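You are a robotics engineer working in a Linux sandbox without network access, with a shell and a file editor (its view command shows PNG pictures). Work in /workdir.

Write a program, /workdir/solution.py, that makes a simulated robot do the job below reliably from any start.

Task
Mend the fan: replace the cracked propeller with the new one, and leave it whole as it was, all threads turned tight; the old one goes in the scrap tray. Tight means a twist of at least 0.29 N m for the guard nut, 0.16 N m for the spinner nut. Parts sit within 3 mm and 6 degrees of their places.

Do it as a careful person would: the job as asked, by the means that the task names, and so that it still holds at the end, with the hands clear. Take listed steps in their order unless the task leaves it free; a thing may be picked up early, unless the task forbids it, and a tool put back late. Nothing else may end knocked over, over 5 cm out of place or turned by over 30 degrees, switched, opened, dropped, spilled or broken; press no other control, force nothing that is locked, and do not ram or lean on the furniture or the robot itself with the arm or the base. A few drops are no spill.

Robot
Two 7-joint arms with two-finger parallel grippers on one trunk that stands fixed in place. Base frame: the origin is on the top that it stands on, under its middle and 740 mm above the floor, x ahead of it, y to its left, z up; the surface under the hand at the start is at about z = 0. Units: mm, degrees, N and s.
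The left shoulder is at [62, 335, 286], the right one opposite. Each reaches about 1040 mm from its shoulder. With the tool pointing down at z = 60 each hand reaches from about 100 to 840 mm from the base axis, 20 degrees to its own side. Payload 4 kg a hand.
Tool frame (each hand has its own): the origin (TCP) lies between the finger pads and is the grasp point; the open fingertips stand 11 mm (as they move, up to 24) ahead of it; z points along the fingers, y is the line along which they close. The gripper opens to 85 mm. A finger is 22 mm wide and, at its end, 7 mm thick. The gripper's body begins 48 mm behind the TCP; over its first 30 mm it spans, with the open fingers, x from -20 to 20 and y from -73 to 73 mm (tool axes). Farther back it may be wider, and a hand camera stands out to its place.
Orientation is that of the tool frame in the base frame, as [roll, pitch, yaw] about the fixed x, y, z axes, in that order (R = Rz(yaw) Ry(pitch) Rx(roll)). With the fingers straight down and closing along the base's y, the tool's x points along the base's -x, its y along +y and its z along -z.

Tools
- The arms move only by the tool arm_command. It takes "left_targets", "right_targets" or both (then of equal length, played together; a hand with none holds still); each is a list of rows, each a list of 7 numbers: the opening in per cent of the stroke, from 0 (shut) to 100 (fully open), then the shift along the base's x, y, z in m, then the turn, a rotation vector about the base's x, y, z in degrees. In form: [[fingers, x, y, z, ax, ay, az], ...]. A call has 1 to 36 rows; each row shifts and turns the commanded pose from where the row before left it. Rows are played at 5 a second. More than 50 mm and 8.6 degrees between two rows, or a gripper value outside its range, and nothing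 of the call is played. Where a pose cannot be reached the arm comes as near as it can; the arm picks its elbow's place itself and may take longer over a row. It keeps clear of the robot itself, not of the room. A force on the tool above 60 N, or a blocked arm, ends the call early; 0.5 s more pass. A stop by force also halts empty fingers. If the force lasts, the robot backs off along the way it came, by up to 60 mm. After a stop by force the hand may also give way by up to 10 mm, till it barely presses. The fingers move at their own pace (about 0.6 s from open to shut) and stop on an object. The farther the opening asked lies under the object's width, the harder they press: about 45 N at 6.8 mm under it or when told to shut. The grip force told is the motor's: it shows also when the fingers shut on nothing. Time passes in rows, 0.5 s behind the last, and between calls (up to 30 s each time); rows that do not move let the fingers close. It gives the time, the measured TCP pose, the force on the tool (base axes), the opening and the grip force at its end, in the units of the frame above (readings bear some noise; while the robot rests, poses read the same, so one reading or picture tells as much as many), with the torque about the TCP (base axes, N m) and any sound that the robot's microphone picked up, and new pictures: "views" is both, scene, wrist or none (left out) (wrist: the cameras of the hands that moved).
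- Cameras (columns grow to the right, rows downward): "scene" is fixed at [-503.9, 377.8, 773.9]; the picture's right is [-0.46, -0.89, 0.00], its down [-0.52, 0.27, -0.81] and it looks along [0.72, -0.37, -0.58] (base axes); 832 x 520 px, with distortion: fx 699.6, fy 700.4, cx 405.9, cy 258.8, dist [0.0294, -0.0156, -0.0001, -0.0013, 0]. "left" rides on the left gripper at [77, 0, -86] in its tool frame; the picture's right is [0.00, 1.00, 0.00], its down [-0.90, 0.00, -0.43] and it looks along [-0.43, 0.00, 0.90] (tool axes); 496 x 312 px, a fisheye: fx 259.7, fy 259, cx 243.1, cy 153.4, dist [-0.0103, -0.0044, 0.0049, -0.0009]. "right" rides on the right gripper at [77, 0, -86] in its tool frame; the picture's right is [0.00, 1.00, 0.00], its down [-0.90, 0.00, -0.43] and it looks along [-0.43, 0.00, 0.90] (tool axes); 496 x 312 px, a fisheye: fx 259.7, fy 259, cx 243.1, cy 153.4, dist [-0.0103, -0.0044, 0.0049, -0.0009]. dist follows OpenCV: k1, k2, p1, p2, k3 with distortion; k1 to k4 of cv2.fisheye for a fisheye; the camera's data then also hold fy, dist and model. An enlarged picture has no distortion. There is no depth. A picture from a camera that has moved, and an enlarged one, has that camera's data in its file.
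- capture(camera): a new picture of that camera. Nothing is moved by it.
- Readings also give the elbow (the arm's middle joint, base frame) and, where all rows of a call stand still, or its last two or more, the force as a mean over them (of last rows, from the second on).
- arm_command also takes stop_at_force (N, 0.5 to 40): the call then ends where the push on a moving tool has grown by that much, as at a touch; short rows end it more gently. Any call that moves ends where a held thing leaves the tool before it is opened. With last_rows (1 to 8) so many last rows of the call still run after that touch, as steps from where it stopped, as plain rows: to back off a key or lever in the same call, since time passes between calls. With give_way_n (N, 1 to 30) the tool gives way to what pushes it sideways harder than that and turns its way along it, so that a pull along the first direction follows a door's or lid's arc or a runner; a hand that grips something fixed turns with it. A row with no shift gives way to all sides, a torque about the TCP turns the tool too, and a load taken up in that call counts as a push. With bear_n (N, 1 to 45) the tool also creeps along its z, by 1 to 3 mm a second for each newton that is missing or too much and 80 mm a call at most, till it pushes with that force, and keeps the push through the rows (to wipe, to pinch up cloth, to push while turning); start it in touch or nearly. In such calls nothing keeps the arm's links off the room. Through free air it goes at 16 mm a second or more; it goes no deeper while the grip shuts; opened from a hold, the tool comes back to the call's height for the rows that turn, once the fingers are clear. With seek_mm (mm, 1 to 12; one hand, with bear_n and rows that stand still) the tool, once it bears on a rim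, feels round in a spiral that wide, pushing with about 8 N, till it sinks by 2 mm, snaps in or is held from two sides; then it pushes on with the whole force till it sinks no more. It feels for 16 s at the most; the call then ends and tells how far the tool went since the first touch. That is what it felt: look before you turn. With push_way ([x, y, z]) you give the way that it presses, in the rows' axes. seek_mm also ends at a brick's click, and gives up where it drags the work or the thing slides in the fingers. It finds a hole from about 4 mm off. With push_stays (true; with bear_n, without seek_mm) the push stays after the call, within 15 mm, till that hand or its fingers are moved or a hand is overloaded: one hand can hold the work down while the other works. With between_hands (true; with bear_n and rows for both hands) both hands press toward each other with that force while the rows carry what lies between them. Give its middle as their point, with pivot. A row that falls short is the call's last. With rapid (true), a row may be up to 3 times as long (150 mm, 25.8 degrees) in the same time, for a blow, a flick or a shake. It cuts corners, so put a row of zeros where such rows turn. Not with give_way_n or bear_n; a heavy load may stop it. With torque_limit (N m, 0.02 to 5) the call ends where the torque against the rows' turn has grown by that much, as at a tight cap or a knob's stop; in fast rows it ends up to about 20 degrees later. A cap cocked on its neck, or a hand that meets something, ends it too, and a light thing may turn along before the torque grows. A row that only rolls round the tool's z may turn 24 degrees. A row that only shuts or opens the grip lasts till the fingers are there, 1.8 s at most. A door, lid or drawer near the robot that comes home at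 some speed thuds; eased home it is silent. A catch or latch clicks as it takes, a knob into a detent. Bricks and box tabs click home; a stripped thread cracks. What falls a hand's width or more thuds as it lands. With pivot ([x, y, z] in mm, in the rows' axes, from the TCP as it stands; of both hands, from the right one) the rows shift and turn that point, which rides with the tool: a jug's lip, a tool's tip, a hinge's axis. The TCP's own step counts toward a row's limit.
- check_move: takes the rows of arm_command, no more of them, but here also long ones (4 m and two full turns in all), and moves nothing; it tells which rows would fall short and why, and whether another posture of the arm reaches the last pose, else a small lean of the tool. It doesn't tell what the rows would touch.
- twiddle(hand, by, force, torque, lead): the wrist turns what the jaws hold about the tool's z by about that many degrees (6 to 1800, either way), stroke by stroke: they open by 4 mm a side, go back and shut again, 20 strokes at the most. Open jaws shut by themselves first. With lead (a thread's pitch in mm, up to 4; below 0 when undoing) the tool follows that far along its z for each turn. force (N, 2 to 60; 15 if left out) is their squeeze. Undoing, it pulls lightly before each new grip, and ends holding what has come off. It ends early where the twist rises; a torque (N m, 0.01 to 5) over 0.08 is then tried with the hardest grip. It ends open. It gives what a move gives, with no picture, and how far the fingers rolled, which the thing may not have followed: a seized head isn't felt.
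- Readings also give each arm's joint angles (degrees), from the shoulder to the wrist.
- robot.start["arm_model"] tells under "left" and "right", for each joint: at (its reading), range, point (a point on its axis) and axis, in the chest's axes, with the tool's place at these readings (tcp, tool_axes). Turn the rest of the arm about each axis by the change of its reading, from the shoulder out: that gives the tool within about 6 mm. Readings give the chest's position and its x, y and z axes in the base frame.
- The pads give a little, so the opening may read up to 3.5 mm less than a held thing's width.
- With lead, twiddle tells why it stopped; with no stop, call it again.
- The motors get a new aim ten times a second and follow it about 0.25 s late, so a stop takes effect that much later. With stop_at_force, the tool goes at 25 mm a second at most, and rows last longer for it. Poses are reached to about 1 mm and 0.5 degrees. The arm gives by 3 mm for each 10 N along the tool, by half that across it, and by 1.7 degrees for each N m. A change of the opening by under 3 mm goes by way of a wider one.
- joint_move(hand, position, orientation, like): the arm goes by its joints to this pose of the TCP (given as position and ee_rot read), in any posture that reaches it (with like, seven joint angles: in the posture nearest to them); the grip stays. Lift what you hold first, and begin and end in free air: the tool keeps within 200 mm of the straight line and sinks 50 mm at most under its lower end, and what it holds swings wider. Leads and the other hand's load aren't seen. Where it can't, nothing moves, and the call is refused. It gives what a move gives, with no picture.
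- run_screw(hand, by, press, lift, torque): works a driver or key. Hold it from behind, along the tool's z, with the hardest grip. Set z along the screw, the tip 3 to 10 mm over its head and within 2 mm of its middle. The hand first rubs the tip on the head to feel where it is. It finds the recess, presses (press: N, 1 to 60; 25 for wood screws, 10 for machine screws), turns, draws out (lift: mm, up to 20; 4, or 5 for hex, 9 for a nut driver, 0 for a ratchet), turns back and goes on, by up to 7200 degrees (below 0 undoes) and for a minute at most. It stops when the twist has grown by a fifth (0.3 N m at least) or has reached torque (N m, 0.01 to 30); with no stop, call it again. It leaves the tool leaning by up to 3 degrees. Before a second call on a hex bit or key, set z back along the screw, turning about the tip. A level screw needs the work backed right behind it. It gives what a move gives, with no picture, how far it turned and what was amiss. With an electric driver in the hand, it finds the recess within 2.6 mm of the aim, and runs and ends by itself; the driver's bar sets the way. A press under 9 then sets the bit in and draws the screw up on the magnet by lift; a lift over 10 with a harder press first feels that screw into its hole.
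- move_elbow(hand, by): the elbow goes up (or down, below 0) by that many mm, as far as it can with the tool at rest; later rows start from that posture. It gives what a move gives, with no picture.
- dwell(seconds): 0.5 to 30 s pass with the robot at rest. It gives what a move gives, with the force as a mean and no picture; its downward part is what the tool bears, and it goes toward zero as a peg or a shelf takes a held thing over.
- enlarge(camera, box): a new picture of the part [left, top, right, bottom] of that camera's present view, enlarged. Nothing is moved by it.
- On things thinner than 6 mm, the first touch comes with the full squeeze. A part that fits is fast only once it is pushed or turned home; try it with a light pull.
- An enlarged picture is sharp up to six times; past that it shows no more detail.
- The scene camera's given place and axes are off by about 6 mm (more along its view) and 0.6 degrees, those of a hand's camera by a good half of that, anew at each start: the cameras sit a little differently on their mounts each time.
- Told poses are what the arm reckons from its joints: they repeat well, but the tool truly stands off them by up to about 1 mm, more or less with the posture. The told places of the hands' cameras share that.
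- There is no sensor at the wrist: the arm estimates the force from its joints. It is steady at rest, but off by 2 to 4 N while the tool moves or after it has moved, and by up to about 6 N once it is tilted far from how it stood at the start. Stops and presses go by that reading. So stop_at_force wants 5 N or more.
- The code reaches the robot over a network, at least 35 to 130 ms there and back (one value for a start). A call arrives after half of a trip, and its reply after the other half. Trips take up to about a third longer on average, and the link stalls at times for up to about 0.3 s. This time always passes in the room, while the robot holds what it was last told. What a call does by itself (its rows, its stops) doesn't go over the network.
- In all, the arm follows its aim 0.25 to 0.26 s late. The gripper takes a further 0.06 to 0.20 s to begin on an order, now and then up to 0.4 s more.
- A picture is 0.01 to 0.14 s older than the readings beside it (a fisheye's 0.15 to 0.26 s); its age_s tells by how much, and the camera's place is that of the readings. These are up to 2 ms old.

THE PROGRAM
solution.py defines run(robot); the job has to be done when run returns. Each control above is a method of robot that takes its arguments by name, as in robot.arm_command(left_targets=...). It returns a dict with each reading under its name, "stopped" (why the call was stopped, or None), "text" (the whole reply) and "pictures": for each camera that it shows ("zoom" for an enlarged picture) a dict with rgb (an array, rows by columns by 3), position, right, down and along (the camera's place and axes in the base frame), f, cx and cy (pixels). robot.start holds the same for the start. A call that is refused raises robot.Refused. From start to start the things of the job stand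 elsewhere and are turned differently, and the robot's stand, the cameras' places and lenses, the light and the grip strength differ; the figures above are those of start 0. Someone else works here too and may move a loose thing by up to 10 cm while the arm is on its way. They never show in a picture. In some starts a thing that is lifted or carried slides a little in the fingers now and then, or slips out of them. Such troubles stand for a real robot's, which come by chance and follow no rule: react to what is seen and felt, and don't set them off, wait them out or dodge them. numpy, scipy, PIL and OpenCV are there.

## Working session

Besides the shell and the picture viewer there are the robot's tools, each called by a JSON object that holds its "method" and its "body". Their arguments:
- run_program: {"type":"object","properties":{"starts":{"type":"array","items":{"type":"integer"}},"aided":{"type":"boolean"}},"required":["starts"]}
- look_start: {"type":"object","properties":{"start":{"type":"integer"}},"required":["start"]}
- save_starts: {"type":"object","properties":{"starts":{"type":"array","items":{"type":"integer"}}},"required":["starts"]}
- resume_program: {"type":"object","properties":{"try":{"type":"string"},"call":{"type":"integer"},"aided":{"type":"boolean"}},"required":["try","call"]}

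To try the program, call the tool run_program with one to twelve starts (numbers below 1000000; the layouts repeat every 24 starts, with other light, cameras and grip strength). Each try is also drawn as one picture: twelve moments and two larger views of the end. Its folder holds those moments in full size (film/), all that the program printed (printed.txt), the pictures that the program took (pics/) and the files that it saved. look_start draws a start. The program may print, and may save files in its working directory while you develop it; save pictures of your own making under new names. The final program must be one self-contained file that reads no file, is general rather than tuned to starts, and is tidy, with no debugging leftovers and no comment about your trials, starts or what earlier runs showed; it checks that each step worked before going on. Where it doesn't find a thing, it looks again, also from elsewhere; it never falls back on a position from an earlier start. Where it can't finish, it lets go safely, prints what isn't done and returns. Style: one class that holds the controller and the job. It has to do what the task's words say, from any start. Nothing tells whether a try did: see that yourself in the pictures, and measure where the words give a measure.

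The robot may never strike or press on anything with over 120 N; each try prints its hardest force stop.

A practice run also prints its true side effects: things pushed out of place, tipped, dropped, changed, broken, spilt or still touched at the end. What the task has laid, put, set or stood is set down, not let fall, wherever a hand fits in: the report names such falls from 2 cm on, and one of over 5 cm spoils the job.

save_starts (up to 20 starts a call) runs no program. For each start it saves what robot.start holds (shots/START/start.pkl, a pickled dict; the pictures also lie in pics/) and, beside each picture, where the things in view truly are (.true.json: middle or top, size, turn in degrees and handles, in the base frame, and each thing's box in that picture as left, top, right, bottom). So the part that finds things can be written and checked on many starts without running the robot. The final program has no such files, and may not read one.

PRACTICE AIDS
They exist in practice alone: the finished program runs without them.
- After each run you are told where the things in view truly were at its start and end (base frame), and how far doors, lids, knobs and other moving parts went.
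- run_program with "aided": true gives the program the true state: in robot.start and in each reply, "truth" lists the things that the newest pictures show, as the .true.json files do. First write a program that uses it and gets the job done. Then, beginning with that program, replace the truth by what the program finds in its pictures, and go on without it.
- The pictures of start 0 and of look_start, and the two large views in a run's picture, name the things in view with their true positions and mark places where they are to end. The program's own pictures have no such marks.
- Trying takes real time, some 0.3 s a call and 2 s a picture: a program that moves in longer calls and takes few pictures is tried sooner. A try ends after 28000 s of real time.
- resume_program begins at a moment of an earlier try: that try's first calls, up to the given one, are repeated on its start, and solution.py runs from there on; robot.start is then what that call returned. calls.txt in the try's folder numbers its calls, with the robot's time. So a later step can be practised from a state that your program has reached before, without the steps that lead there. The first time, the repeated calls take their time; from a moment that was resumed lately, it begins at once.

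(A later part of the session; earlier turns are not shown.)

{"method": "run_program", "body": {"starts": [88,121,123,125,127,129,131,133,135,138,140,142], "aided": true}}

```text
start 88: the program ran to its end; ended at 1055 s after 454 calls; force stops 0; side effects: none; picture: runs/038_start88/film.png
truly, at the start (base frame, mm): lower wire guard middle [160.0, 150.0, 90.0], turned -90.0 degrees; new propeller middle [-9.0, -162.0, 13.0], turned -137.0 degrees; domed wire guard middle [160.0, 150.0, 137.0], turned -90.0 degrees; guard nut middle [160.0, 150.0, 79.0], turned -90.0 degrees; spinner nut middle [160.0, 150.0, 135.0], turned -90.0 degrees; rim pin middle [232.0, 78.0, 111.0], turned -90.0 degrees; rim pin middle [232.0, 222.0, 111.0], turned -90.0 degrees; rim pin middle [88.0, 222.0, 111.0], turned -90.0 degrees; rim pin middle [88.0, 78.0, 111.0], turned -90.0 degrees; cracked propeller middle [157.0, 145.0, 107.0], turned -90.0 degrees; scrap top [217.0, -98.0, 4.0], turned -95.0 degrees; leaflet middle [454.0, 375.0, 133.0], turned -103.0 degrees; scrap tray middle [217.0, -98.0, 15.0], turned -95.0 degrees
truly, at the end (base frame, mm): lower wire guard middle [160.0, 150.0, 90.0], turned -90.0 degrees; new propeller middle [255.0, -90.0, 27.0], turned -75.0 degrees; thrust washer middle [486.0, -69.0, 3.0], turned -137.0 degrees; domed wire guard middle [214.0, 544.0, 33.0], turned 25.0 degrees; guard nut middle [160.0, 150.0, 79.0], turned -90.0 degrees; spinner nut middle [422.0, -130.0, 9.0], turned 51.0 degrees; rim pin middle [340.0, 60.0, 14.0], turned 114.0 degrees; rim pin middle [466.0, -1.0, 14.0], turned -96.0 degrees; rim pin middle [422.0, -54.0, 14.0], turned 7.0 degrees; rim pin middle [396.0, 10.0, 14.0],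 turned -119.0 degrees; cracked propeller middle [214.0, -105.0, 19.0], turned -97.0 degrees; scrap top [217.0, -99.0, 4.0], turned -95.0 degrees; leaflet middle [454.0, 375.0, 133.0], turned -103.0 degrees
scrap the old propeller: something is in the way of the old propeller
scrap the old propeller: something is in the way of the old propeller
scrap the old propeller: something is in the way of the old propeller
scrap the old propeller: something is in the way of the old propeller
scrap the old propeller: the old propeller slipped from the fingers
scrap the old propeller: something is in the way of the old propeller
scrap the old propeller: something is in the way of the old propeller
scrap the old propeller: something is in the way of the old propeller
scrap the old propeller: the old propeller slipped from the fingers
scrap the old propeller: the fingers met something above the old propeller
Not done: scrap the old propeller and what follows. Not on the fan: new propeller, washer, spinner nut, dome, pin 1, pin 2, pin 3, pin 4.
calls 454 pics 74 t 1055.1 dev drops 0

start 121: the program ran to its end; ended at 995 s after 389 calls; force stops 0; side effects: none; picture: runs/038_start121/film.png
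truly, at the start (base frame, mm): lower wire guard middle [160.0, 50.0, 90.0], turned -90.0 degrees; new propeller middle [109.0, -158.0, 13.0], turned -149.0 degrees; domed wire guard middle [160.0, 50.0, 137.0], turned -90.0 degrees; guard nut middle [160.0, 50.0, 79.0], turned -90.0 degrees; rim pin middle [232.0, -22.0, 111.0], turned -90.0 degrees; rim pin middle [232.0, 122.0, 111.0], turned -90.0 degrees; rim pin middle [88.0, 122.0, 111.0], turned -90.0 degrees; rim pin middle [88.0, -22.0, 111.0], turned -90.0 degrees; cracked propeller middle [157.0, 45.0, 107.0], turned -90.0 degrees; scrap top [356.0, -193.0, 4.0], turned -80.0 degrees; leaflet middle [413.0, 228.0, 133.0], turned -80.0 degrees; scrap tray middle [356.0, -193.0, 15.0], turned -80.0 degrees
truly, at the end (base frame, mm): lower wire guard middle [160.0, 50.0, 90.0], turned -90.0 degrees; new propeller middle [155.0, 52.0, 107.0], turned -170.0 degrees; domed wire guard middle [160.0, 50.0, 137.0], turned -90.0 degrees; guard nut middle [160.0, 50.0, 79.0], turned -106.0 degrees; spinner nut middle [160.0, 50.0, 135.0], turned 104.0 degrees; rim pin middle [210.0, 211.0, 14.0], turned -151.0 degrees; rim pin middle [232.0, 122.0, 111.0], turned -90.0 degrees; rim pin middle [88.0, 122.0, 111.0], turned -90.0 degrees; rim pin middle [514.0, -99.0, 8.0], turned -73.0 degrees; cracked propeller middle [351.0, -196.0, 17.0], turned -134.0 degrees; scrap top [356.0, -193.0, 4.0], turned -80.0 degrees; scrap tray middle [356.0, -193.0, 15.0], turned -80.0 degrees; leaflet middle [413.0, 228.0, 133.0], turned -80.0 degrees; torch middle [530.0, -450.0, 22.0], turned -65.0 degrees
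put the pin 3 on: the pin 3 does not stand where it did
recover the pin 3: the left arm did not get through
set the pin 3 down: the left arm did not get through
set the pin 3 down: the left arm did not get through
set the pin 3 down: the left arm did not get through
set the pin 3 down: the left arm did not get through
set the pin 3 down: the left arm did not get through
set the pin 3 down: the left arm did not get through
set the pin 3 down: the left arm did not get through
set the pin 3 down: the left arm did not get through
set the pin 3 down: the left arm did not get through
set the pin 3 down: the left arm did not get through
let go: the left arm did not get through
let go: the left arm did not get through
clear the hands: the left arm did not get through
Not done: set the pin 3 down and what follows. Not on the fan: pin 3, pin 4.
calls 389 pics 44 t 995.0 dev drops 0

start 123: the program ran to its end; ended at 1094 s after 451 calls; force stops 0; side effects: none; picture: runs/038_start123/film.png
truly, at the start (base frame, mm): lower wire guard middle [160.0, 50.0, 90.0], turned -90.0 degrees; new propeller middle [26.0, -172.0, 13.0], turned 55.0 degrees; domed wire guard middle [160.0, 50.0, 137.0], turned -90.0 degrees; guard nut middle [160.0, 50.0, 79.0], turned -90.0 degrees; spinner nut middle [160.0, 50.0, 135.0], turned -90.0 degrees; rim pin middle [232.0, -22.0, 111.0], turned -90.0 degrees; rim pin middle [232.0, 122.0, 111.0], turned -90.0 degrees; rim pin middle [88.0, 122.0, 111.0], turned -90.0 degrees; rim pin middle [88.0, -22.0, 111.0], turned -90.0 degrees; cracked propeller middle [157.0, 45.0, 107.0], turned -90.0 degrees; scrap top [338.0, -136.0, 4.0], turned -60.0 degrees; leaflet middle [442.0, 373.0, 133.0], turned -101.0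 degrees; scrap tray middle [338.0, -136.0, 15.0], turned -60.0 degrees
truly, at the end (base frame, mm): lower wire guard middle [160.0, 50.0, 90.0], turned -90.0 degrees; new propeller middle [155.0, 52.0, 107.0], turned -177.0 degrees; domed wire guard middle [160.0, 50.0, 137.0], turned -90.0 degrees; guard nut middle [160.0, 50.0, 79.0], turned -102.0 degrees; spinner nut middle [160.0, 50.0, 135.0], turned 107.0 degrees; rim pin middle [232.0, -22.0, 111.0], turned -90.0 degrees; rim pin middle [232.0, 122.0, 111.0], turned -90.0 degrees; rim pin middle [88.0, 122.0, 111.0], turned -90.0 degrees; rim pin middle [88.0, -22.0, 111.0], turned -90.0 degrees; cracked propeller middle [333.0, -139.0, 17.0], turned -130.0 degrees; scrap top [338.0, -136.0, 4.0], turned -60.0 degrees; leaflet middle [442.0, 373.0, 133.0], turned -101.0 degrees
put the dome on: the dome does not go into its place
put the dome on: the dome slipped from the fingers
put the dome on: the dome does not go into its place
The fan is mended.
calls 451 pics 51 t 1094.5 dev drops 0

start 125: the program ran to its end; ended at 909 s after 351 calls; force stops 0; side effects: none; picture: runs/038_start125/film.png
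truly, at the start (base frame, mm): lower wire guard middle [160.0, 50.0, 90.0], turned -90.0 degrees; new propeller middle [45.0, -189.0, 13.0], turned 180.0 degrees; domed wire guard middle [160.0, 50.0, 137.0], turned -90.0 degrees; guard nut middle [160.0, 50.0, 79.0], turned -90.0 degrees; spinner nut middle [160.0, 50.0, 135.0], turned -90.0 degrees; rim pin middle [232.0, -22.0, 111.0], turned -90.0 degrees; rim pin middle [232.0, 122.0, 111.0], turned -90.0 degrees; rim pin middle [88.0, 122.0, 111.0], turned -90.0 degrees; rim pin middle [88.0, -22.0, 111.0], turned -90.0 degrees; cracked propeller middle [157.0, 45.0, 107.0], turned -90.0 degrees; scrap top [350.0, -179.0, 4.0], turned -70.0 degrees; leaflet middle [464.0, 233.0, 133.0], turned -103.0 degrees; scrap tray middle [350.0, -179.0, 15.0], turned -70.0 degrees
truly, at the end (base frame, mm): lower wire guard middle [160.0, 50.0, 90.0], turned -90.0 degrees; new propeller middle [163.0, 54.0, 107.0], turned 80.0 degrees; domed wire guard middle [160.0, 50.0, 137.0], turned -90.0 degrees; guard nut middle [160.0, 50.0, 79.0], turned -97.0 degrees; spinner nut middle [160.0, 50.0, 135.0], turned 102.0 degrees; rim pin middle [232.0, -22.0, 111.0], turned -91.0 degrees; rim pin middle [232.0, 122.0, 111.0], turned -90.0 degrees; rim pin middle [88.0, 122.0, 111.0], turned -90.0 degrees; rim pin middle [88.0, -22.0, 111.0], turned -90.0 degrees; cracked propeller middle [345.0, -180.0, 17.0], turned -137.0 degrees; scrap top [350.0, -179.0, 4.0], turned -70.0 degrees; leaflet middle [464.0, 233.0, 133.0], turned -103.0 degrees; scrap tray middle [350.0, -179.0, 15.0], turned -70.0 degrees
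The fan is mended.
calls 351 pics 40 t 909.2 dev drops 0

start 127: the program ran to its end; ended at 946 s after 358 calls; force stops 0; side effects: none; picture: runs/038_start127/film.png
truly, at the start (base frame, mm): lower wire guard middle [160.0, -150.0, 90.0], turned -90.0 degrees; new propeller middle [45.0, -524.0, 13.0], turned 136.0 degrees; domed wire guard middle [160.0, -150.0, 137.0], turned -90.0 degrees; guard nut middle [160.0, -150.0, 79.0], turned -90.0 degrees; spinner nut middle [160.0, -150.0, 135.0], turned -90.0 degrees; rim pin middle [232.0, -222.0, 111.0], turned -90.0 degrees; rim pin middle [232.0, -78.0, 111.0], turned -90.0 degrees; rim pin middle [88.0, -78.0, 111.0], turned -90.0 degrees; rim pin middle [88.0, -222.0, 111.0], turned -90.0 degrees; cracked propeller middle [157.0, -155.0, 107.0], turned -90.0 degrees; scrap top [261.0, -354.0, 4.0], turned -93.0 degrees; leaflet middle [472.0, 61.0, 133.0], turned -78.0 degrees; scrap tray middle [261.0, -354.0, 15.0], turned -93.0 degrees; torch middle [530.0, -650.0, 22.0], turned -65.0 degrees
truly, at the end (base frame, mm): lower wire guard middle [160.0, -150.0, 90.0], turned -90.0 degrees; new propeller middle [160.0, -155.0, 107.0], turned -65.0 degrees; domed wire guard middle [160.0, -150.0, 137.0], turned -90.0 degrees; guard nut middle [160.0, -150.0, 79.0], turned -99.0 degrees; spinner nut middle [160.0, -150.0, 135.0], turned -90.0 degrees; rim pin middle [232.0, -222.0, 111.0], turned -89.0 degrees; rim pin middle [232.0, -78.0, 111.0], turned -90.0 degrees; rim pin middle [88.0, -78.0, 111.0], turned -90.0 degrees; rim pin middle [88.0, -222.0, 111.0], turned -89.0 degrees; cracked propeller middle [258.0, -354.0, 17.0], turned -158.0 degrees; scrap top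 [261.0, -354.0, 4.0], turned -93.0 degrees; scrap tray middle [261.0, -354.0, 15.0], turned -93.0 degrees
The fan is mended.
calls 358 pics 40 t 946.1 dev drops 0

start 129: the program ran to its end; ended at 923 s after 346 calls; force stops 0; side effects: none; picture: runs/038_start129/film.png
truly, at the start (base frame, mm): lower wire guard middle [160.0, -50.0, 90.0], turned -90.0 degrees; new propeller middle [-17.0, -164.0, 13.0], turned 5.0 degrees; domed wire guard middle [160.0, -50.0, 137.0], turned -90.0 degrees; guard nut middle [160.0, -50.0, 79.0], turned -90.0 degrees; spinner nut middle [160.0, -50.0, 135.0], turned -90.0 degrees; rim pin middle [232.0, -122.0, 111.0], turned -90.0 degrees; rim pin middle [232.0, 22.0, 111.0], turned -90.0 degrees; rim pin middle [88.0, 22.0, 111.0], turned -90.0 degrees; rim pin middle [88.0, -122.0, 111.0], turned -90.0 degrees; cracked propeller middle [157.0, -55.0, 107.0], turned -90.0 degrees; scrap top [308.0, -333.0, 4.0], turned -118.0 degrees; leaflet middle [475.0, 63.0, 133.0], turned -99.0 degrees; torch middle [530.0, -550.0, 22.0], turned -65.0 degrees; scrap tray middle [308.0, -333.0, 15.0], turned -118.0 degrees
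truly, at the end (base frame, mm): lower wire guard middle [160.0, -50.0, 90.0], turned -90.0 degrees; new propeller middle [165.0, -49.0, 107.0], turned 44.0 degrees; thrust washer middle [160.0, -50.0, 123.0], turned -90.0 degrees; domed wire guard middle [160.0, -50.0, 137.0], turned -90.0 degrees; guard nut middle [160.0, -50.0, 79.0], turned -100.0 degrees; spinner nut middle [160.0, -50.0, 135.0], turned -92.0 degrees; rim pin middle [232.0, -122.0, 111.0], turned -90.0 degrees; rim pin middle [232.0, 22.0, 111.0], turned -91.0 degrees; rim pin middle [88.0, 22.0, 111.0], turned -90.0 degrees; rim pin middle [88.0, -122.0, 111.0], turned -90.0 degrees; cracked propeller middle [303.0, -331.0, 17.0], turned -160.0 degrees; scrap top [308.0, -333.0, 4.0], turned -118.0 degrees; scrap tray middle [308.0, -333.0, 15.0], turned -118.0 degrees
The fan is mended.
calls 346 pics 39 t 922.8 dev drops 0

start 131: the program ran to its end; ended at 906 s after 346 calls; force stops 0; side effects: none; picture: runs/038_start131/film.png
truly, at the start (base frame, mm): lower wire guard middle [160.0, 50.0, 90.0], turned -90.0 degrees; new propeller middle [106.0, -166.0, 13.0], turned -95.0 degrees; domed wire guard middle [160.0, 50.0, 137.0], turned -90.0 degrees; guard nut middle [160.0, 50.0, 79.0], turned -90.0 degrees; spinner nut middle [160.0, 50.0, 135.0], turned -90.0 degrees; rim pin middle [232.0, -22.0, 111.0], turned -90.0 degrees; rim pin middle [232.0, 122.0, 111.0], turned -90.0 degrees; rim pin middle [88.0, 122.0, 111.0], turned -90.0 degrees; rim pin middle [88.0, -22.0, 111.0], turned -90.0 degrees; cracked propeller middle [157.0, 45.0, 107.0], turned -90.0 degrees; scrap top [336.0, -173.0, 4.0], turned -76.0 degrees; leaflet middle [431.0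, 272.0, 133.0], turned -83.0 degrees; scrap tray middle [336.0, -173.0, 15.0], turned -76.0 degrees
truly, at the end (base frame, mm): lower wire guard middle [160.0, 50.0, 90.0], turned -90.0 degrees; new propeller middle [156.0, 46.0, 107.0], turned -111.0 degrees; domed wire guard middle [160.0, 50.0, 137.0], turned -90.0 degrees; guard nut middle [160.0, 50.0, 79.0], turned -102.0 degrees; spinner nut middle [160.0, 50.0, 135.0], turned 106.0 degrees; rim pin middle [232.0, -22.0, 111.0], turned -90.0 degrees; rim pin middle [232.0, 122.0, 111.0], turned -91.0 degrees; rim pin middle [88.0, 122.0, 111.0], turned -90.0 degrees; rim pin middle [88.0, -22.0, 111.0], turned -91.0 degrees; cracked propeller middle [330.0, -175.0, 17.0], turned -135.0 degrees; scrap top [336.0, -173.0, 4.0], turned -76.0 degrees; leaflet middle [431.0, 272.0, 133.0], turned -83.0 degrees
take the pin 4 off: the pin 4 slipped from the fingers
The fan is mended.
calls 346 pics 41 t 906.2 dev drops 0

start 133: the program ran to its end; ended at 914 s after 347 calls; force stops 0; side effects: none; picture: runs/038_start133/film.png
truly, at the start (base frame, mm): lower wire guard middle [160.0, -150.0, 90.0], turned -90.0 degrees; new propeller middle [-12.0, -175.0, 13.0], turned -122.0 degrees; domed wire guard middle [160.0, -150.0, 137.0], turned -90.0 degrees; guard nut middle [160.0, -150.0, 79.0], turned -90.0 degrees; spinner nut middle [160.0, -150.0, 135.0], turned -90.0 degrees; rim pin middle [232.0, -222.0, 111.0], turned -90.0 degrees; rim pin middle [232.0, -78.0, 111.0], turned -90.0 degrees; rim pin middle [88.0, -78.0, 111.0], turned -90.0 degrees; rim pin middle [88.0, -222.0, 111.0], turned -90.0 degrees; cracked propeller middle [157.0, -155.0, 107.0], turned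 -90.0 degrees; scrap top [238.0, -338.0, 4.0], turned -82.0 degrees; leaflet middle [455.0, 185.0, 133.0], turned -101.0 degrees; torch middle [530.0, -650.0, 22.0], turned -65.0 degrees; scrap tray middle [238.0, -338.0, 15.0], turned -82.0 degrees
truly, at the end (base frame, mm): lower wire guard middle [160.0, -150.0, 90.0], turned -90.0 degrees; new propeller middle [163.0, -155.0, 107.0], turned -28.0 degrees; domed wire guard middle [160.0, -150.0, 137.0], turned -90.0 degrees; guard nut middle [160.0, -150.0, 79.0], turned -102.0 degrees; spinner nut middle [160.0, -150.0, 135.0], turned -93.0 degrees; rim pin middle [232.0, -222.0, 111.0], turned -90.0 degrees; rim pin middle [232.0, -78.0, 111.0], turned -90.0 degrees; rim pin middle [88.0, -78.0, 111.0], turned -90.0 degrees; rim pin middle [88.0, -222.0, 111.0], turned -90.0 degrees; cracked propeller middle [231.0, -339.0, 17.0], turned -159.0 degrees; scrap top [238.0, -338.0, 4.0], turned -82.0 degrees; leaflet middle [455.0, 185.0, 133.0], turned -101.0 degrees; scrap tray middle [238.0, -338.0, 15.0], turned -82.0 degrees
The fan is mended.
calls 347 pics 40 t 914.4 dev drops 0

start 135: the program ran to its end; ended at 931 s after 358 calls; force stops 0; side effects: none; picture: runs/038_start135/film.png
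truly, at the start (base frame, mm): lower wire guard middle [160.0, -150.0, 90.0], turned -90.0 degrees; new propeller middle [78.0, -533.0, 13.0], turned -177.0 degrees; domed wire guard middle [160.0, -150.0, 137.0], turned -90.0 degrees; guard nut middle [160.0, -150.0, 79.0], turned -90.0 degrees; spinner nut middle [160.0, -150.0, 135.0], turned -90.0 degrees; rim pin middle [232.0, -222.0, 111.0], turned -90.0 degrees; rim pin middle [232.0, -78.0, 111.0], turned -90.0 degrees; rim pin middle [88.0, -78.0, 111.0], turned -90.0 degrees; rim pin middle [88.0, -222.0, 111.0], turned -90.0 degrees; cracked propeller middle [157.0, -155.0, 107.0], turned -90.0 degrees; scrap top [284.0, -436.0, 4.0], turned -89.0 degrees; leaflet middle [435.0, -54.0, 133.0], turned -96.0 degrees; scrap tray middle [284.0, -436.0, 15.0], turned -89.0 degrees
truly, at the end (base frame, mm): lower wire guard middle [160.0, -150.0, 90.0], turned -90.0 degrees; new propeller middle [163.0, -155.0, 107.0], turned -30.0 degrees; domed wire guard middle [160.0, -150.0, 137.0], turned -90.0 degrees; guard nut middle [160.0, -150.0, 79.0], turned -100.0 degrees; spinner nut middle [160.0, -150.0, 135.0], turned -94.0 degrees; rim pin middle [232.0, -222.0, 111.0], turned -90.0 degrees; rim pin middle [232.0, -78.0, 111.0], turned -90.0 degrees; rim pin middle [88.0, -78.0, 111.0], turned -90.0 degrees; rim pin middle [88.0, -222.0, 111.0], turned -90.0 degrees; cracked propeller middle [278.0, -435.0, 17.0], turned -177.0 degrees; scrap top [284.0, -436.0, 4.0], turned -89.0 degrees; scrap tray middle [284.0, -436.0, 15.0], turned -89.0 degrees
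The fan is mended.
calls 358 pics 40 t 930.8 dev drops 0

start 138: the program ran to its end; ended at 955 s after 349 calls; force stops 0; side effects: none; picture: runs/038_start138/film.png
truly, at the start (base frame, mm): lower wire guard middle [160.0, 50.0, 90.0], turned -90.0 degrees; new propeller middle [29.0, -155.0, 13.0], turned 105.0 degrees; domed wire guard middle [160.0, 50.0, 137.0], turned -90.0 degrees; guard nut middle [160.0, 50.0, 79.0], turned -90.0 degrees; spinner nut middle [160.0, 50.0, 135.0], turned -90.0 degrees; rim pin middle [232.0, -22.0, 111.0], turned -90.0 degrees; rim pin middle [232.0, 122.0, 111.0], turned -90.0 degrees; rim pin middle [88.0, 122.0, 111.0], turned -90.0 degrees; rim pin middle [88.0, -22.0, 111.0], turned -90.0 degrees; cracked propeller middle [157.0, 45.0, 107.0], turned -90.0 degrees; scrap top [232.0, -233.0, 4.0], turned -89.0 degrees; leaflet middle [402.0, 302.0, 133.0], turned -87.0 degrees; scrap tray middle [232.0, -233.0, 15.0], turned -89.0 degrees; torch middle [530.0, -450.0, 22.0], turned -65.0 degrees
truly, at the end (base frame, mm): lower wire guard middle [160.0, 50.0, 90.0], turned -90.0 degrees; new propeller middle [155.0, 52.0, 107.0], turned -174.0 degrees; thrust washer middle [160.0, 50.0, 123.0], turned -90.0 degrees; domed wire guard middle [160.0, 50.0, 137.0], turned -90.0 degrees; guard nut middle [160.0, 50.0, 79.0], turned -99.0 degrees; spinner nut middle [160.0, 50.0, 135.0], turned -97.0 degrees; rim pin middle [232.0, -22.0, 111.0], turned -90.0 degrees; rim pin middle [232.0, 122.0, 111.0], turned -89.0 degrees; rim pin middle [88.0, 122.0, 111.0], turned -90.0 degrees; rim pin middle [88.0, -22.0, 111.0], turned -90.0 degrees; cracked propeller middle [227.0, -234.0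, 17.0], turned -135.0 degrees; scrap top [232.0, -233.0, 4.0], turned -89.0 degrees; leaflet middle [402.0, 302.0, 133.0], turned -87.0 degrees; scrap tray middle [232.0, -233.0, 15.0], turned -89.0 degrees
The fan is mended.
calls 349 pics 40 t 955.4 dev drops 0

start 140: the program ran to its end; ended at 938 s after 351 calls; force stops 0; side effects: none; picture: runs/038_start140/film.png
truly, at the start (base frame, mm): lower wire guard middle [160.0, 50.0, 90.0], turned -90.0 degrees; new propeller middle [11.0, -156.0, 13.0], turned 116.0 degrees; domed wire guard middle [160.0, 50.0, 137.0], turned -90.0 degrees; guard nut middle [160.0, 50.0, 79.0], turned -90.0 degrees; spinner nut middle [160.0, 50.0, 135.0], turned -90.0 degrees; rim pin middle [232.0, -22.0, 111.0], turned -90.0 degrees; rim pin middle [232.0, 122.0, 111.0], turned -90.0 degrees; rim pin middle [88.0, 122.0, 111.0], turned -90.0 degrees; rim pin middle [88.0, -22.0, 111.0], turned -90.0 degrees; cracked propeller middle [157.0, 45.0, 107.0], turned -90.0 degrees; scrap top [285.0, -270.0, 4.0], turned -71.0 degrees; leaflet middle [466.0, 181.0, 133.0], turned -76.0 degrees; scrap tray middle [285.0, -270.0, 15.0], turned -71.0 degrees
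truly, at the end (base frame, mm): lower wire guard middle [160.0, 50.0, 90.0], turned -90.0 degrees; new propeller middle [155.0, 53.0, 107.0], turned 178.0 degrees; domed wire guard middle [160.0, 50.0, 137.0], turned -90.0 degrees; guard nut middle [160.0, 50.0, 79.0], turned -105.0 degrees; spinner nut middle [160.0, 50.0, 135.0], turned 80.0 degrees; rim pin middle [232.0, -22.0, 111.0], turned -90.0 degrees; rim pin middle [232.0, 122.0, 111.0], turned -90.0 degrees; rim pin middle [88.0, 122.0, 111.0], turned -90.0 degrees; rim pin middle [88.0, -22.0, 111.0], turned -90.0 degrees; cracked propeller middle [281.0, -272.0, 17.0], turned -142.0 degrees; scrap top [285.0, -270.0, 4.0], turned -71.0 degrees; scrap tray middle [285.0, -270.0, 15.0], turned -71.0 degrees
The fan is mended.
calls 351 pics 40 t 938.3 dev drops 0

start 142: the program ran to its end; ended at 186 s after 108 calls; force stops 0; side effects: none; picture: runs/038_start142/film.png
truly, at the start (base frame, mm): lower wire guard middle [160.0, 150.0, 90.0], turned -90.0 degrees; new propeller middle [83.0, -177.0, 13.0], turned 106.0 degrees; domed wire guard middle [160.0, 150.0, 137.0], turned -90.0 degrees; guard nut middle [160.0, 150.0, 79.0], turned -90.0 degrees; spinner nut middle [160.0, 150.0, 135.0], turned -90.0 degrees; rim pin middle [232.0, 78.0, 111.0], turned -90.0 degrees; rim pin middle [232.0, 222.0, 111.0], turned -90.0 degrees; rim pin middle [88.0, 222.0, 111.0], turned -90.0 degrees; rim pin middle [88.0, 78.0, 111.0], turned -90.0 degrees; cracked propeller middle [157.0, 145.0, 107.0], turned -90.0 degrees; scrap top [313.0, -155.0, 4.0], turned -105.0 degrees; leaflet middle [393.0, 247.0, 133.0], turned -82.0 degrees; scrap tray middle [313.0, -155.0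, 15.0], turned -105.0 degrees
truly, at the end (base frame, mm): lower wire guard middle [160.0, 150.0, 90.0], turned -90.0 degrees; new propeller middle [83.0, -177.0, 13.0], turned 106.0 degrees; domed wire guard middle [160.0, 150.0, 137.0], turned -90.0 degrees; guard nut middle [160.0, 150.0, 79.0], turned -90.0 degrees; spinner nut middle [160.0, 150.0, 135.0], turned -90.0 degrees; rim pin middle [521.0, -148.0, 14.0], turned -158.0 degrees; rim pin middle [232.0, 222.0, 111.0], turned -90.0 degrees; rim pin middle [88.0, 222.0, 111.0], turned -90.0 degrees; rim pin middle [524.0, -58.0, 8.0], turned -63.0 degrees; cracked propeller middle [157.0, 145.0, 107.0], turned -90.0 degrees; scrap top [313.0, -155.0, 4.0], turned -105.0 degrees; leaflet middle [393.0, 247.0, 133.0], turned -82.0 degrees
take the pin 3 off: the pin 3 slipped from the fingers
recover the pin 3: the left arm did not get through
set the pin 3 down: the left arm did not get through
set the pin 3 down: the left arm did not get through
set the pin 3 down: the left arm did not get through
set the pin 3 down: the left arm did not get through
set the pin 3 down: the left arm did not get through
set the pin 3 down: the left arm did not get through
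set the pin 3 down: the left arm did not get through
set the pin 3 down: the left arm did not get through
set the pin 3 down: the left arm did not get through
set the pin 3 down: the left arm did not get through
let go: the left arm did not get through
let go: the left arm did not get through
Not done: set the pin 3 down and what follows. Not on the fan: new propeller, pin 3, pin 4.
calls 108 pics 19 t 185.8 dev drops 0
```

```bash
cd /workdir; cat sm.sh lg.sh ctx.sh; grep -n '=====\|!!!!!' runs/038_start142/log.txt | head -30; sed -n '/===== recover the pin 3/,$p' runs/038_start142/log.txt | cut -c1-420 | head -60
```

```text
#!/bin/bash
# sm.sh run [from] : step summary
python3 - "$@" <<'P'
import sys,glob,re
L=open(sorted(glob.glob(f'runs/{sys.argv[1]}*'))[0]+'/log.txt').read().split('\n')
frm=int(sys.argv[2]) if len(sys.argv)>2 else 28; to=int(sys.argv[3]) if len(sys.argv)>3 else 9999
n=0;truth='';name=''
K={'nut':'spinner','pin':'rim pin','dome':'domed','washer':'thrust','old':'cracked','new':'new pro'}
for l in L:
    m=re.match(r'(\d+) ',l)
    if m: n=int(m.group(1))
    if l.startswith('      *'): truth=l[8:]
    if not frm<=n<=to: continue
    if l.startswith('====='): name=next((v for k,v in K.items() if k in l),''); print(re.sub(r' wall \d+ t [\d.]+','',l[3:]))
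    elif l.startswith('   located'): print(l.replace('array',''),'| true',[t[8:] for t in truth.split(' | ') if t.startswith(name) and ', 111]' not in t])
    elif l.startswith(('!!!','###','   put','Trace','  File')) or 'Error' in l: print(l[:150])
    elif 'close_on>grip' in l and ' w ' in l:
        if 'fetch' in l or 'shank' in l or 'stand_up' in l: print('   ',n,re.sub(r' F \[.*?\]','',l.split(' ',3)[3]).replace('close_on>','')[:170])
    elif 'would meet' in l or 'out of reach' in l or 'REFUSED' in l or 'left the tool' in l: print('   ',n,re.sub(r' F \[.*?\]','',l.split(' ',3)[3]).replace('hand out of reach, approached as far as the arm can','')[:290])
P
#!/bin/bash
# lg.sh run 'from' 'to' : compact log
sed -n "/$2/,/${3:-NOTHINGHERE}/p" $(ls -d runs/$1* | head -1)/log.txt | sed -E 's/(logged|_run_code)>//g; s/arm_com //; s/STOP stopped in row ([0-9]+) \([a-z]+ hand\): the force on the tool changed by as much as was asked[^[]*/TOUCH\1 /; s/stop_at_force/saf/; s/, /,/g; s/[a-z_]+>[a-z_]+>([a-z_]+>[a-z_]+)/\1/' | if [ -z "$T" ]; then grep -v '^      \*'; else cat; fi | cut -c1-${W:-200}
#!/bin/bash
# ctx.sh run regex before after
grep -v '^      \*' $(ls -d runs/$1* | head -1)/log.txt | grep -m${5:-1} -B$3 -A$4 -E "$2" | sed -E 's/(logged|_run_code)>//g; s/arm_com //; s/STOP stopped in row ([0-9]+) \([a-z]+ hand\): the force on the tool changed by as much as was asked[^[]*/TOUCH\1 /; s/stop_at_force/saf/; s/, /,/g; s/[a-z_]+>[a-z_]+>([a-z_]+>[a-z_]+)/\1/; s/ q \[[^]]*\]//' | cut -c1-${W:-230}
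1:===== find the fan wall 29351 t 0 call 0
18:===== gauge the left hand wall 29384 t 17.3 call 11
31:===== gauge the right hand wall 29405 t 29.2 call 19
45:===== find the tray and the new propeller wall 29429 t 45.1 call 28
46:===== take the pin 4 off wall 29432 t 45.1 call 28
76:===== take the pin 3 off wall 29478 t 72.3 call 46
94:!!!!! the pin 3 slipped from the fingers
95:===== recover the pin 3 wall 29512 t 94.4 call 58
142:!!!!! the left arm did not get through
143:===== set the pin 3 down wall 29600 t 150.3 call 89
146:!!!!! the left arm did not get through
147:===== set the pin 3 down wall 29602 t 151.5 call 90
150:!!!!! the left arm did not get through
151:===== set the pin 3 down wall 29604 t 152.4 call 91
154:!!!!! the left arm did not get through
155:===== set the pin 3 down wall 29605 t 153.7 call 92
158:!!!!! the left arm did not get through
159:===== set the pin 3 down wall 29608 t 154.8 call 93
162:!!!!! the left arm did not get through
163:===== set the pin 3 down wall 29610 t 155.9 call 94
166:!!!!! the left arm did not get through
167:===== set the pin 3 down wall 29611 t 156.8 call 95
170:!!!!! the left arm did not get through
171:===== set the pin 3 down wall 29612 t 157.7 call 96
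174:!!!!! the left arm did not get through
175:===== set the pin 3 down wall 29614 t 158.6 call 97
178:!!!!! the left arm did not get through
179:===== set the pin 3 down wall 29615 t 159.4 call 98
182:!!!!! the left arm did not get through
183:===== let go wall 29616 t 160.3 call 99
===== recover the pin 3 wall 29512 t 94.4 call 58
59 t=96.2 arm_com r locate>look_out>rise>move  p [324.2, -360.2, 322.6] r [180.0, -0.2, -6.5] F [-0.6, -0.4, -0.3] w 85.3 q [14, -6, 18, 110, 2, 76, -3]  
60 t=97.1 arm_com r locate>locate>look_out>fly  p [323.8, -360.1, 329.6] r [179.9, -6.1, -6.4] F [-0.2, -1.3, -0.4] w 85.3 q [18, -12, 19, 112, 5, 73, -6]  
61 enlarge right locate>locate>look>look pic 15
      * new pro [83, -177, 13] 106 t0 | domed w [160, 150, 137] -90 t0 | spinner [160, 150, 135] -90 t0 | rim pin [521, -148, 14] -158 t0 | rim pin [232, 222, 111] -90 t0 | rim pin [88, 222, 111] -90 t0 | rim pin [321, -371, 6] -178 t70 | cracked [157, 145, 107] -90 t0 | torch [530, -350, 22] -65 t0 | scrap t [313, -155, 15] -105 t0
62 t=99.9 arm_com r locate>locate>look_out>fly  p [378.6, -264.5, 329.3] r [180.0, -6.1, 56.9] F [-1.5, -1.6, 1.0] w 85.3 q [28, -1, 20, 104, -4, 73, 51]  
63 enlarge right locate>locate>look>look pic 16
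      * new pro [83, -177, 13] 106 t0 | domed w [160, 150, 137] -90 t0 | spinner [160, 150, 135] -90 t0 | rim pin [521, -148, 14] -158 t0 | rim pin [232, 222, 111] -90 t0 | rim pin [88, 222, 111] -90 t0 | rim pin [321, -371, 6] -178 t70 | cracked [157, 145, 107] -90 t0 | scrap t [313, -155, 15] -105 t0 | torch [530, -350, 22] -65 t0
   located pin 3 ('right', array([ 317.94, -375.36,    7.41]))
64 t=103.2 arm_com r recover>look_down>look_out>fly  p [265.9, -351.0, 319.1] r [-179.9, -11.8, -24.6] F [2.1, 1.2, 0.5] w 85.3 q [10, -23, 4, 122, 8, 70, -32]  
65 enlarge right recover>look_down>look>look pic 17
      * new pro [83, -177, 13] 106 t0 | domed w [160, 150, 137] -90 t0 | spinner [160, 150, 135] -90 t0 | rim pin [521, -148, 14] -158 t0 | rim pin [232, 222, 111] -90 t0 | rim pin [88, 222, 111] -90 t0 | rim pin [321, -371, 6] -178 t70 | cracked [157, 145, 107] -90 t0 | scrap t [313, -155, 15] -105 t0 | torch [530, -350, 22] -65 t0
66 t=104.7 arm_com r search>look_out>rise>move  p [266.2, -351.0, 323.2] r [-179.9, -11.8, -24.6] F [0.2, 1.5, -0.5] w 85.3 q [10, -23, 4, 122, 8, 71, -32]  
67 t=107.3 arm_com r recover>search>look_out>fly  p [316.8, -153.3, 329.5] r [179.9, -5.9, 34.8] F [-0.2, -1.8, -1.4] w 85.3 q [30, -4, -4, 106, 0, 72, 1]  
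68 enlarge right recover>search>look>look pic 18
      * new pro [83, -177, 13] 106 t0 | domed w [160, 150, 137] -90 t0 | spinner [160, 150, 135] -90 t0 | rim pin [521, -148, 14] -158 t0 | rim pin [232, 222, 111] -90 t0 | rim pin [88, 222, 111] -90 t0 | rim pin [321, -371, 6] -178 t70 | cracked [157, 145, 107] -90 t0 | scrap t [313, -155, 15] -105 t0 | torch [530, -350, 22] -65 t0
69 t=109.6 arm_com r logged>recover>take_by_shank>fly  p [328.7, -359.8, 97.4] r [-179.8, 0.0, 53.7] F [-2.0, -1.2, 0.7] w 27.5 q [1, 18, 10, 135, -7, 28, 68]  
70 t=110.5 arm_com r recover>take_by_shank>fly>move  p [329.3, -359.7, 93.2] r [-179.9, 0.0, 53.6] F [0.3, -1.4, 2.4] w 27.5 q [3, 18, 12, 136, -9, 26, 70]  
71 enlarge right recover>take_by_shank>look>look pic 19
      * new pro [83, -177, 13] 106 t0 | domed w [160, 150, 137] -90 t0 | spinner [160, 150, 135] -90 t0 | rim pin [521, -148, 14] -158 t0 | rim pin [232, 222, 111] -90 t0 | rim pin [88, 222, 111] -90 t0 | rim pin [321, -371, 6] -178 t70 | cracked [157, 145, 107] -90 t0 | torch [530, -350, 22] -65 t0 | scrap t [313, -155, 15] -105 t0
72 t=112.0 arm_com r recover>take_by_shank>settle>move  p [329.9, -359.1, 45.5] r [179.8, 0.1, 53.2] F [-0.4, -1.4, 1.8] w 27.5 q [-1, 27, 7, 139, -12, 14, 72]  
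73 t=113.8 arm_com r take_by_shank>lower>advance>move {'stop_at_force': 6} p [329.7, -358.9, 23.9] r [179.7, 0.1, 53.3] F [-1.2, -1.3, 1.3] w 27.5 q [-3, 32, 4, 139, -13, 9, 73]  
74 t=115.1 arm_com r take_by_shank>close_on>close_on>grip  p [329.9, -358.8, 24.3] r [179.7, 0.0, 53.3] F [1.7, 0.7, 3.6] w 5.7 q [-3, 32, 4, 139, -13, 9, 73]  
   load pin 3 [-2.15  0.   24.3 ] foot [ 329.07 -360.86    0.  ]
75 t=116.7 arm_com r recover>take_by_shank>lift>move  p [330.0, -358.6, 39.1] r [179.7, 0.0, 53.3] F [0.9, 0.5, -1.2] w 5.1 q [-1, 28, 6, 139, -12, 13, 72]  
      + held [-14.7   0.9  17.1] tilt 71 at [322.0, -371.0, 22.0]
76 t=119.0 arm_com r hand_over>rest>rise>move  p [329.5, -358.8, 323.6] r [179.7, 0.1, 53.2] F [-0.9, -1.1, -0.6] w 5.1 q [8, -5, 12, 108, 1, 77, 58]  
      + held [-14.8   0.4  16.6] tilt 71 at [321.0, -371.0, 307.0]
77 t=121.2 arm_com r stand_up>hand_over>rest>swing  p [339.5, -329.8, 429.7] r [-180.0, -0.1, 0.0] F [1.0, -1.3, -2.3] w 5.1 q [6, -5, 6, 88, 0, 96, 0]  
      + held [-14.5  -0.8  16.7] tilt 72 at [325.0, -329.0, 413.0]
78 t=125.6 arm_com r recover>stand_up>hand_over>swing  p [379.5, -12.5, 398.5] r [179.8, 44.9, -89.8] F [-1.9, -1.7, 1.0] w 5.1 q [19, 5, 2, 102, -48, 67, -90]  
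      + held [-16.3  -0.6  16.9] tilt 26 at [380.0, 11.0, 398.0]
79 t=126.5 arm_com r stand_up>hand_over>settle>move  p [379.6, -12.4, 399.8] r [-179.8, 45.3, -90.0] F [-2.2, -0.8, 0.6] w 5.1 q [18, 4, 2, 102, -48, 67, -90]  
      + held [-15.9  -0.3  17.2] tilt 26 at [380.0, 11.0, 399.0]
80 t=129.7 arm_com l recover>stand_up>hand_over>swing  p [378.3, 77.2, 466.5] r [135.2, 0.0, -0.1] F [0.2, 0.6, -0.6] w 34.3 q [20, 1, 14, 93, -45, 83, -1]  
81 t=131.0 arm_com l stand_up>hand_over>settle>move  p [378.0, 42.2, 431.3] r [135.2, 0.0, -0.1] F [-0.1, 0.5, -0.8] w 34.3 q [22, 2, 11, 98, -46, 75, -1]  
82 t=132.0 arm_com l stand_up>hand_over>settle>move  p [379.3, 42.1, 432.2] r [135.2, 0.0, 0.0] F [0.2, 0.1, -0.1] w 34.3 q [22, 2, 11, 98, -46, 75, -1]  
83 t=133.4 arm_com l recover>stand_up>hand_over>move  p [378.9, 28.3, 417.6] r [135.2, 0.0, -0.1] F [0.1, 0.6, 0.5] w 34.3 q [24, 3, 10, 100, -47, 71, -1]  
84 t=134.7 arm_com l hand_over>close_on>close_on>grip  p [379.0, 28.3, 418.2] r [135.0, 0.0, -0.1] F [0.2, -0.7, 3.3] w 17.6 q [24, 3, 10, 100, -47, 71, 0]  
   load pin 3 [-0.    0.   39.95] foot [378.95   0.   390.  ]
85 t=136.1 arm_com r stand_up>hand_over>let_go>grip  p [379.4, -12.1, 400.0] r [-179.9, 45.2, -90.0] F [-1.7, -0.9, -0.2] w 28.1 q [18, 4, 2, 102, -48, 67, -90]  
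86 t=137.7 arm_com r stand_up>hand_over>let_go>move  p [379.4, -44.2, 431.3] r [-179.9, 45.2, -90.1] F [-1.0, -2.2, -0.2] w 28.1 q [16, 2, 4, 98, -46, 74, -90]  
87 t=142.0 arm_com r stand_up>hand_over>rest>swing  p [339.5, -330.4, 429.4] r [179.8, 0.1, 0.1] F [2.1, 0.8, -1.0] w 28.1 q [5, -5, 5, 88, 1, 96, 0]  
88 t=145.0 arm_com l stand_up>hand_over>rest>swing  p [301.5, 470.1, 429.1] r [-179.8, 0.2, 30.1] F [-0.5, -1.8, -0.5] w 17.6 q [4, -6, 30, 89, 3, 96, -4]  
      + held [ 1.5 -1.3 26.1] tilt 18 at [302.0, 472.0, 403.0]
89 t=150.3 arm_com l stand_up>put_down>put_down>fly  p [524.0, -27.1, 331.4] r [164.3, -0.1, -65.7] F [-0.1, -0.4, -5.5] w 16.7 q [32, 50, 4, 26, -17, 112, 32] STOP stopped in row 21 (left hand): the arm was blocked; the commanded pose is now the measured one ['left hand out of reach, approached as far as the arm can: row 21 (row 21: joint 6 at its end (1 is at the shoulder); short by 26.0 mm and 2.0 degrees)', 'the 
      + held [ 1.9 -0.7 22. ] tilt 5 at [520.0, -31.0, 310.0]
!!!!! the left arm did not get through
===== set the pin 3 down wall 29600 t 150.3 call 89
90 t=151.5 arm_com l logged>put_down>put_down>fly  p [525.6, -33.4, 332.0] r [164.4, -0.1, -66.4] F [-1.3, 0.1, -0.6] w 16.7 q [32, 52, 4, 22, -17, 114, 31] STOP stopped in row 1 (left hand): the arm was blocked; the commanded pose is now the measured one ['the left forearm leant on something, up to 18 N', 'hardest press of base, trunk or arm so far: 64 N']
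      + held [ 1.8 -1.1 21.5] tilt 5 at [522.0, -37.0, 311.0]
!!!!! the left arm did not get through
===== set the pin 3 down wall 29602 t 151.5 call 90
91 t=152.4 arm_com l logged>put_down>put_down>fly  p [525.8, -34.4, 332.5] r [164.5, -0.1, -66.5] F [-1.4, -1.4, -1.1] w 16.7 q [32, 52, 4, 22, -17, 114, 31] STOP stopped in row 1 (left hand): the arm was blocked; the commanded pose is now the measured one ['left hand out of reach, approached as far as the arm can: row 1 (row 1: joint 6 at its end (1 is at the shoulder); short by 8.0 mm and 1.0 degrees)', 'the left f
      + held [ 1.7 -1.  22. ] tilt 5 at [522.0, -38.0, 311.0]
!!!!! the left arm did not get through
===== set the pin 3 down wall 29604 t 152.4 call 91
92 t=153.7 arm_com l logged>put_down>put_down>fly  p [526.2, -45.0, 335.1] r [164.8, -0.5, -67.3] F [0.3, -1.1, -0.8] w 16.7 q [31, 55, -9, 16, -7, 117, 28] STOP stopped in row 2 (left hand): the arm was blocked; the commanded pose is now the measured one ['left hand out of reach, approached as far as the arm can: row 1 (row 1: joint 6 at its end (1 is at the shoulder); short by 8.0 mm and 1.0 degrees)', 'the left fo
      + held [ 2.3 -1.2 21.6] tilt 5 at [523.0, -49.0, 314.0]
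!!!!! the left arm did not get through
```

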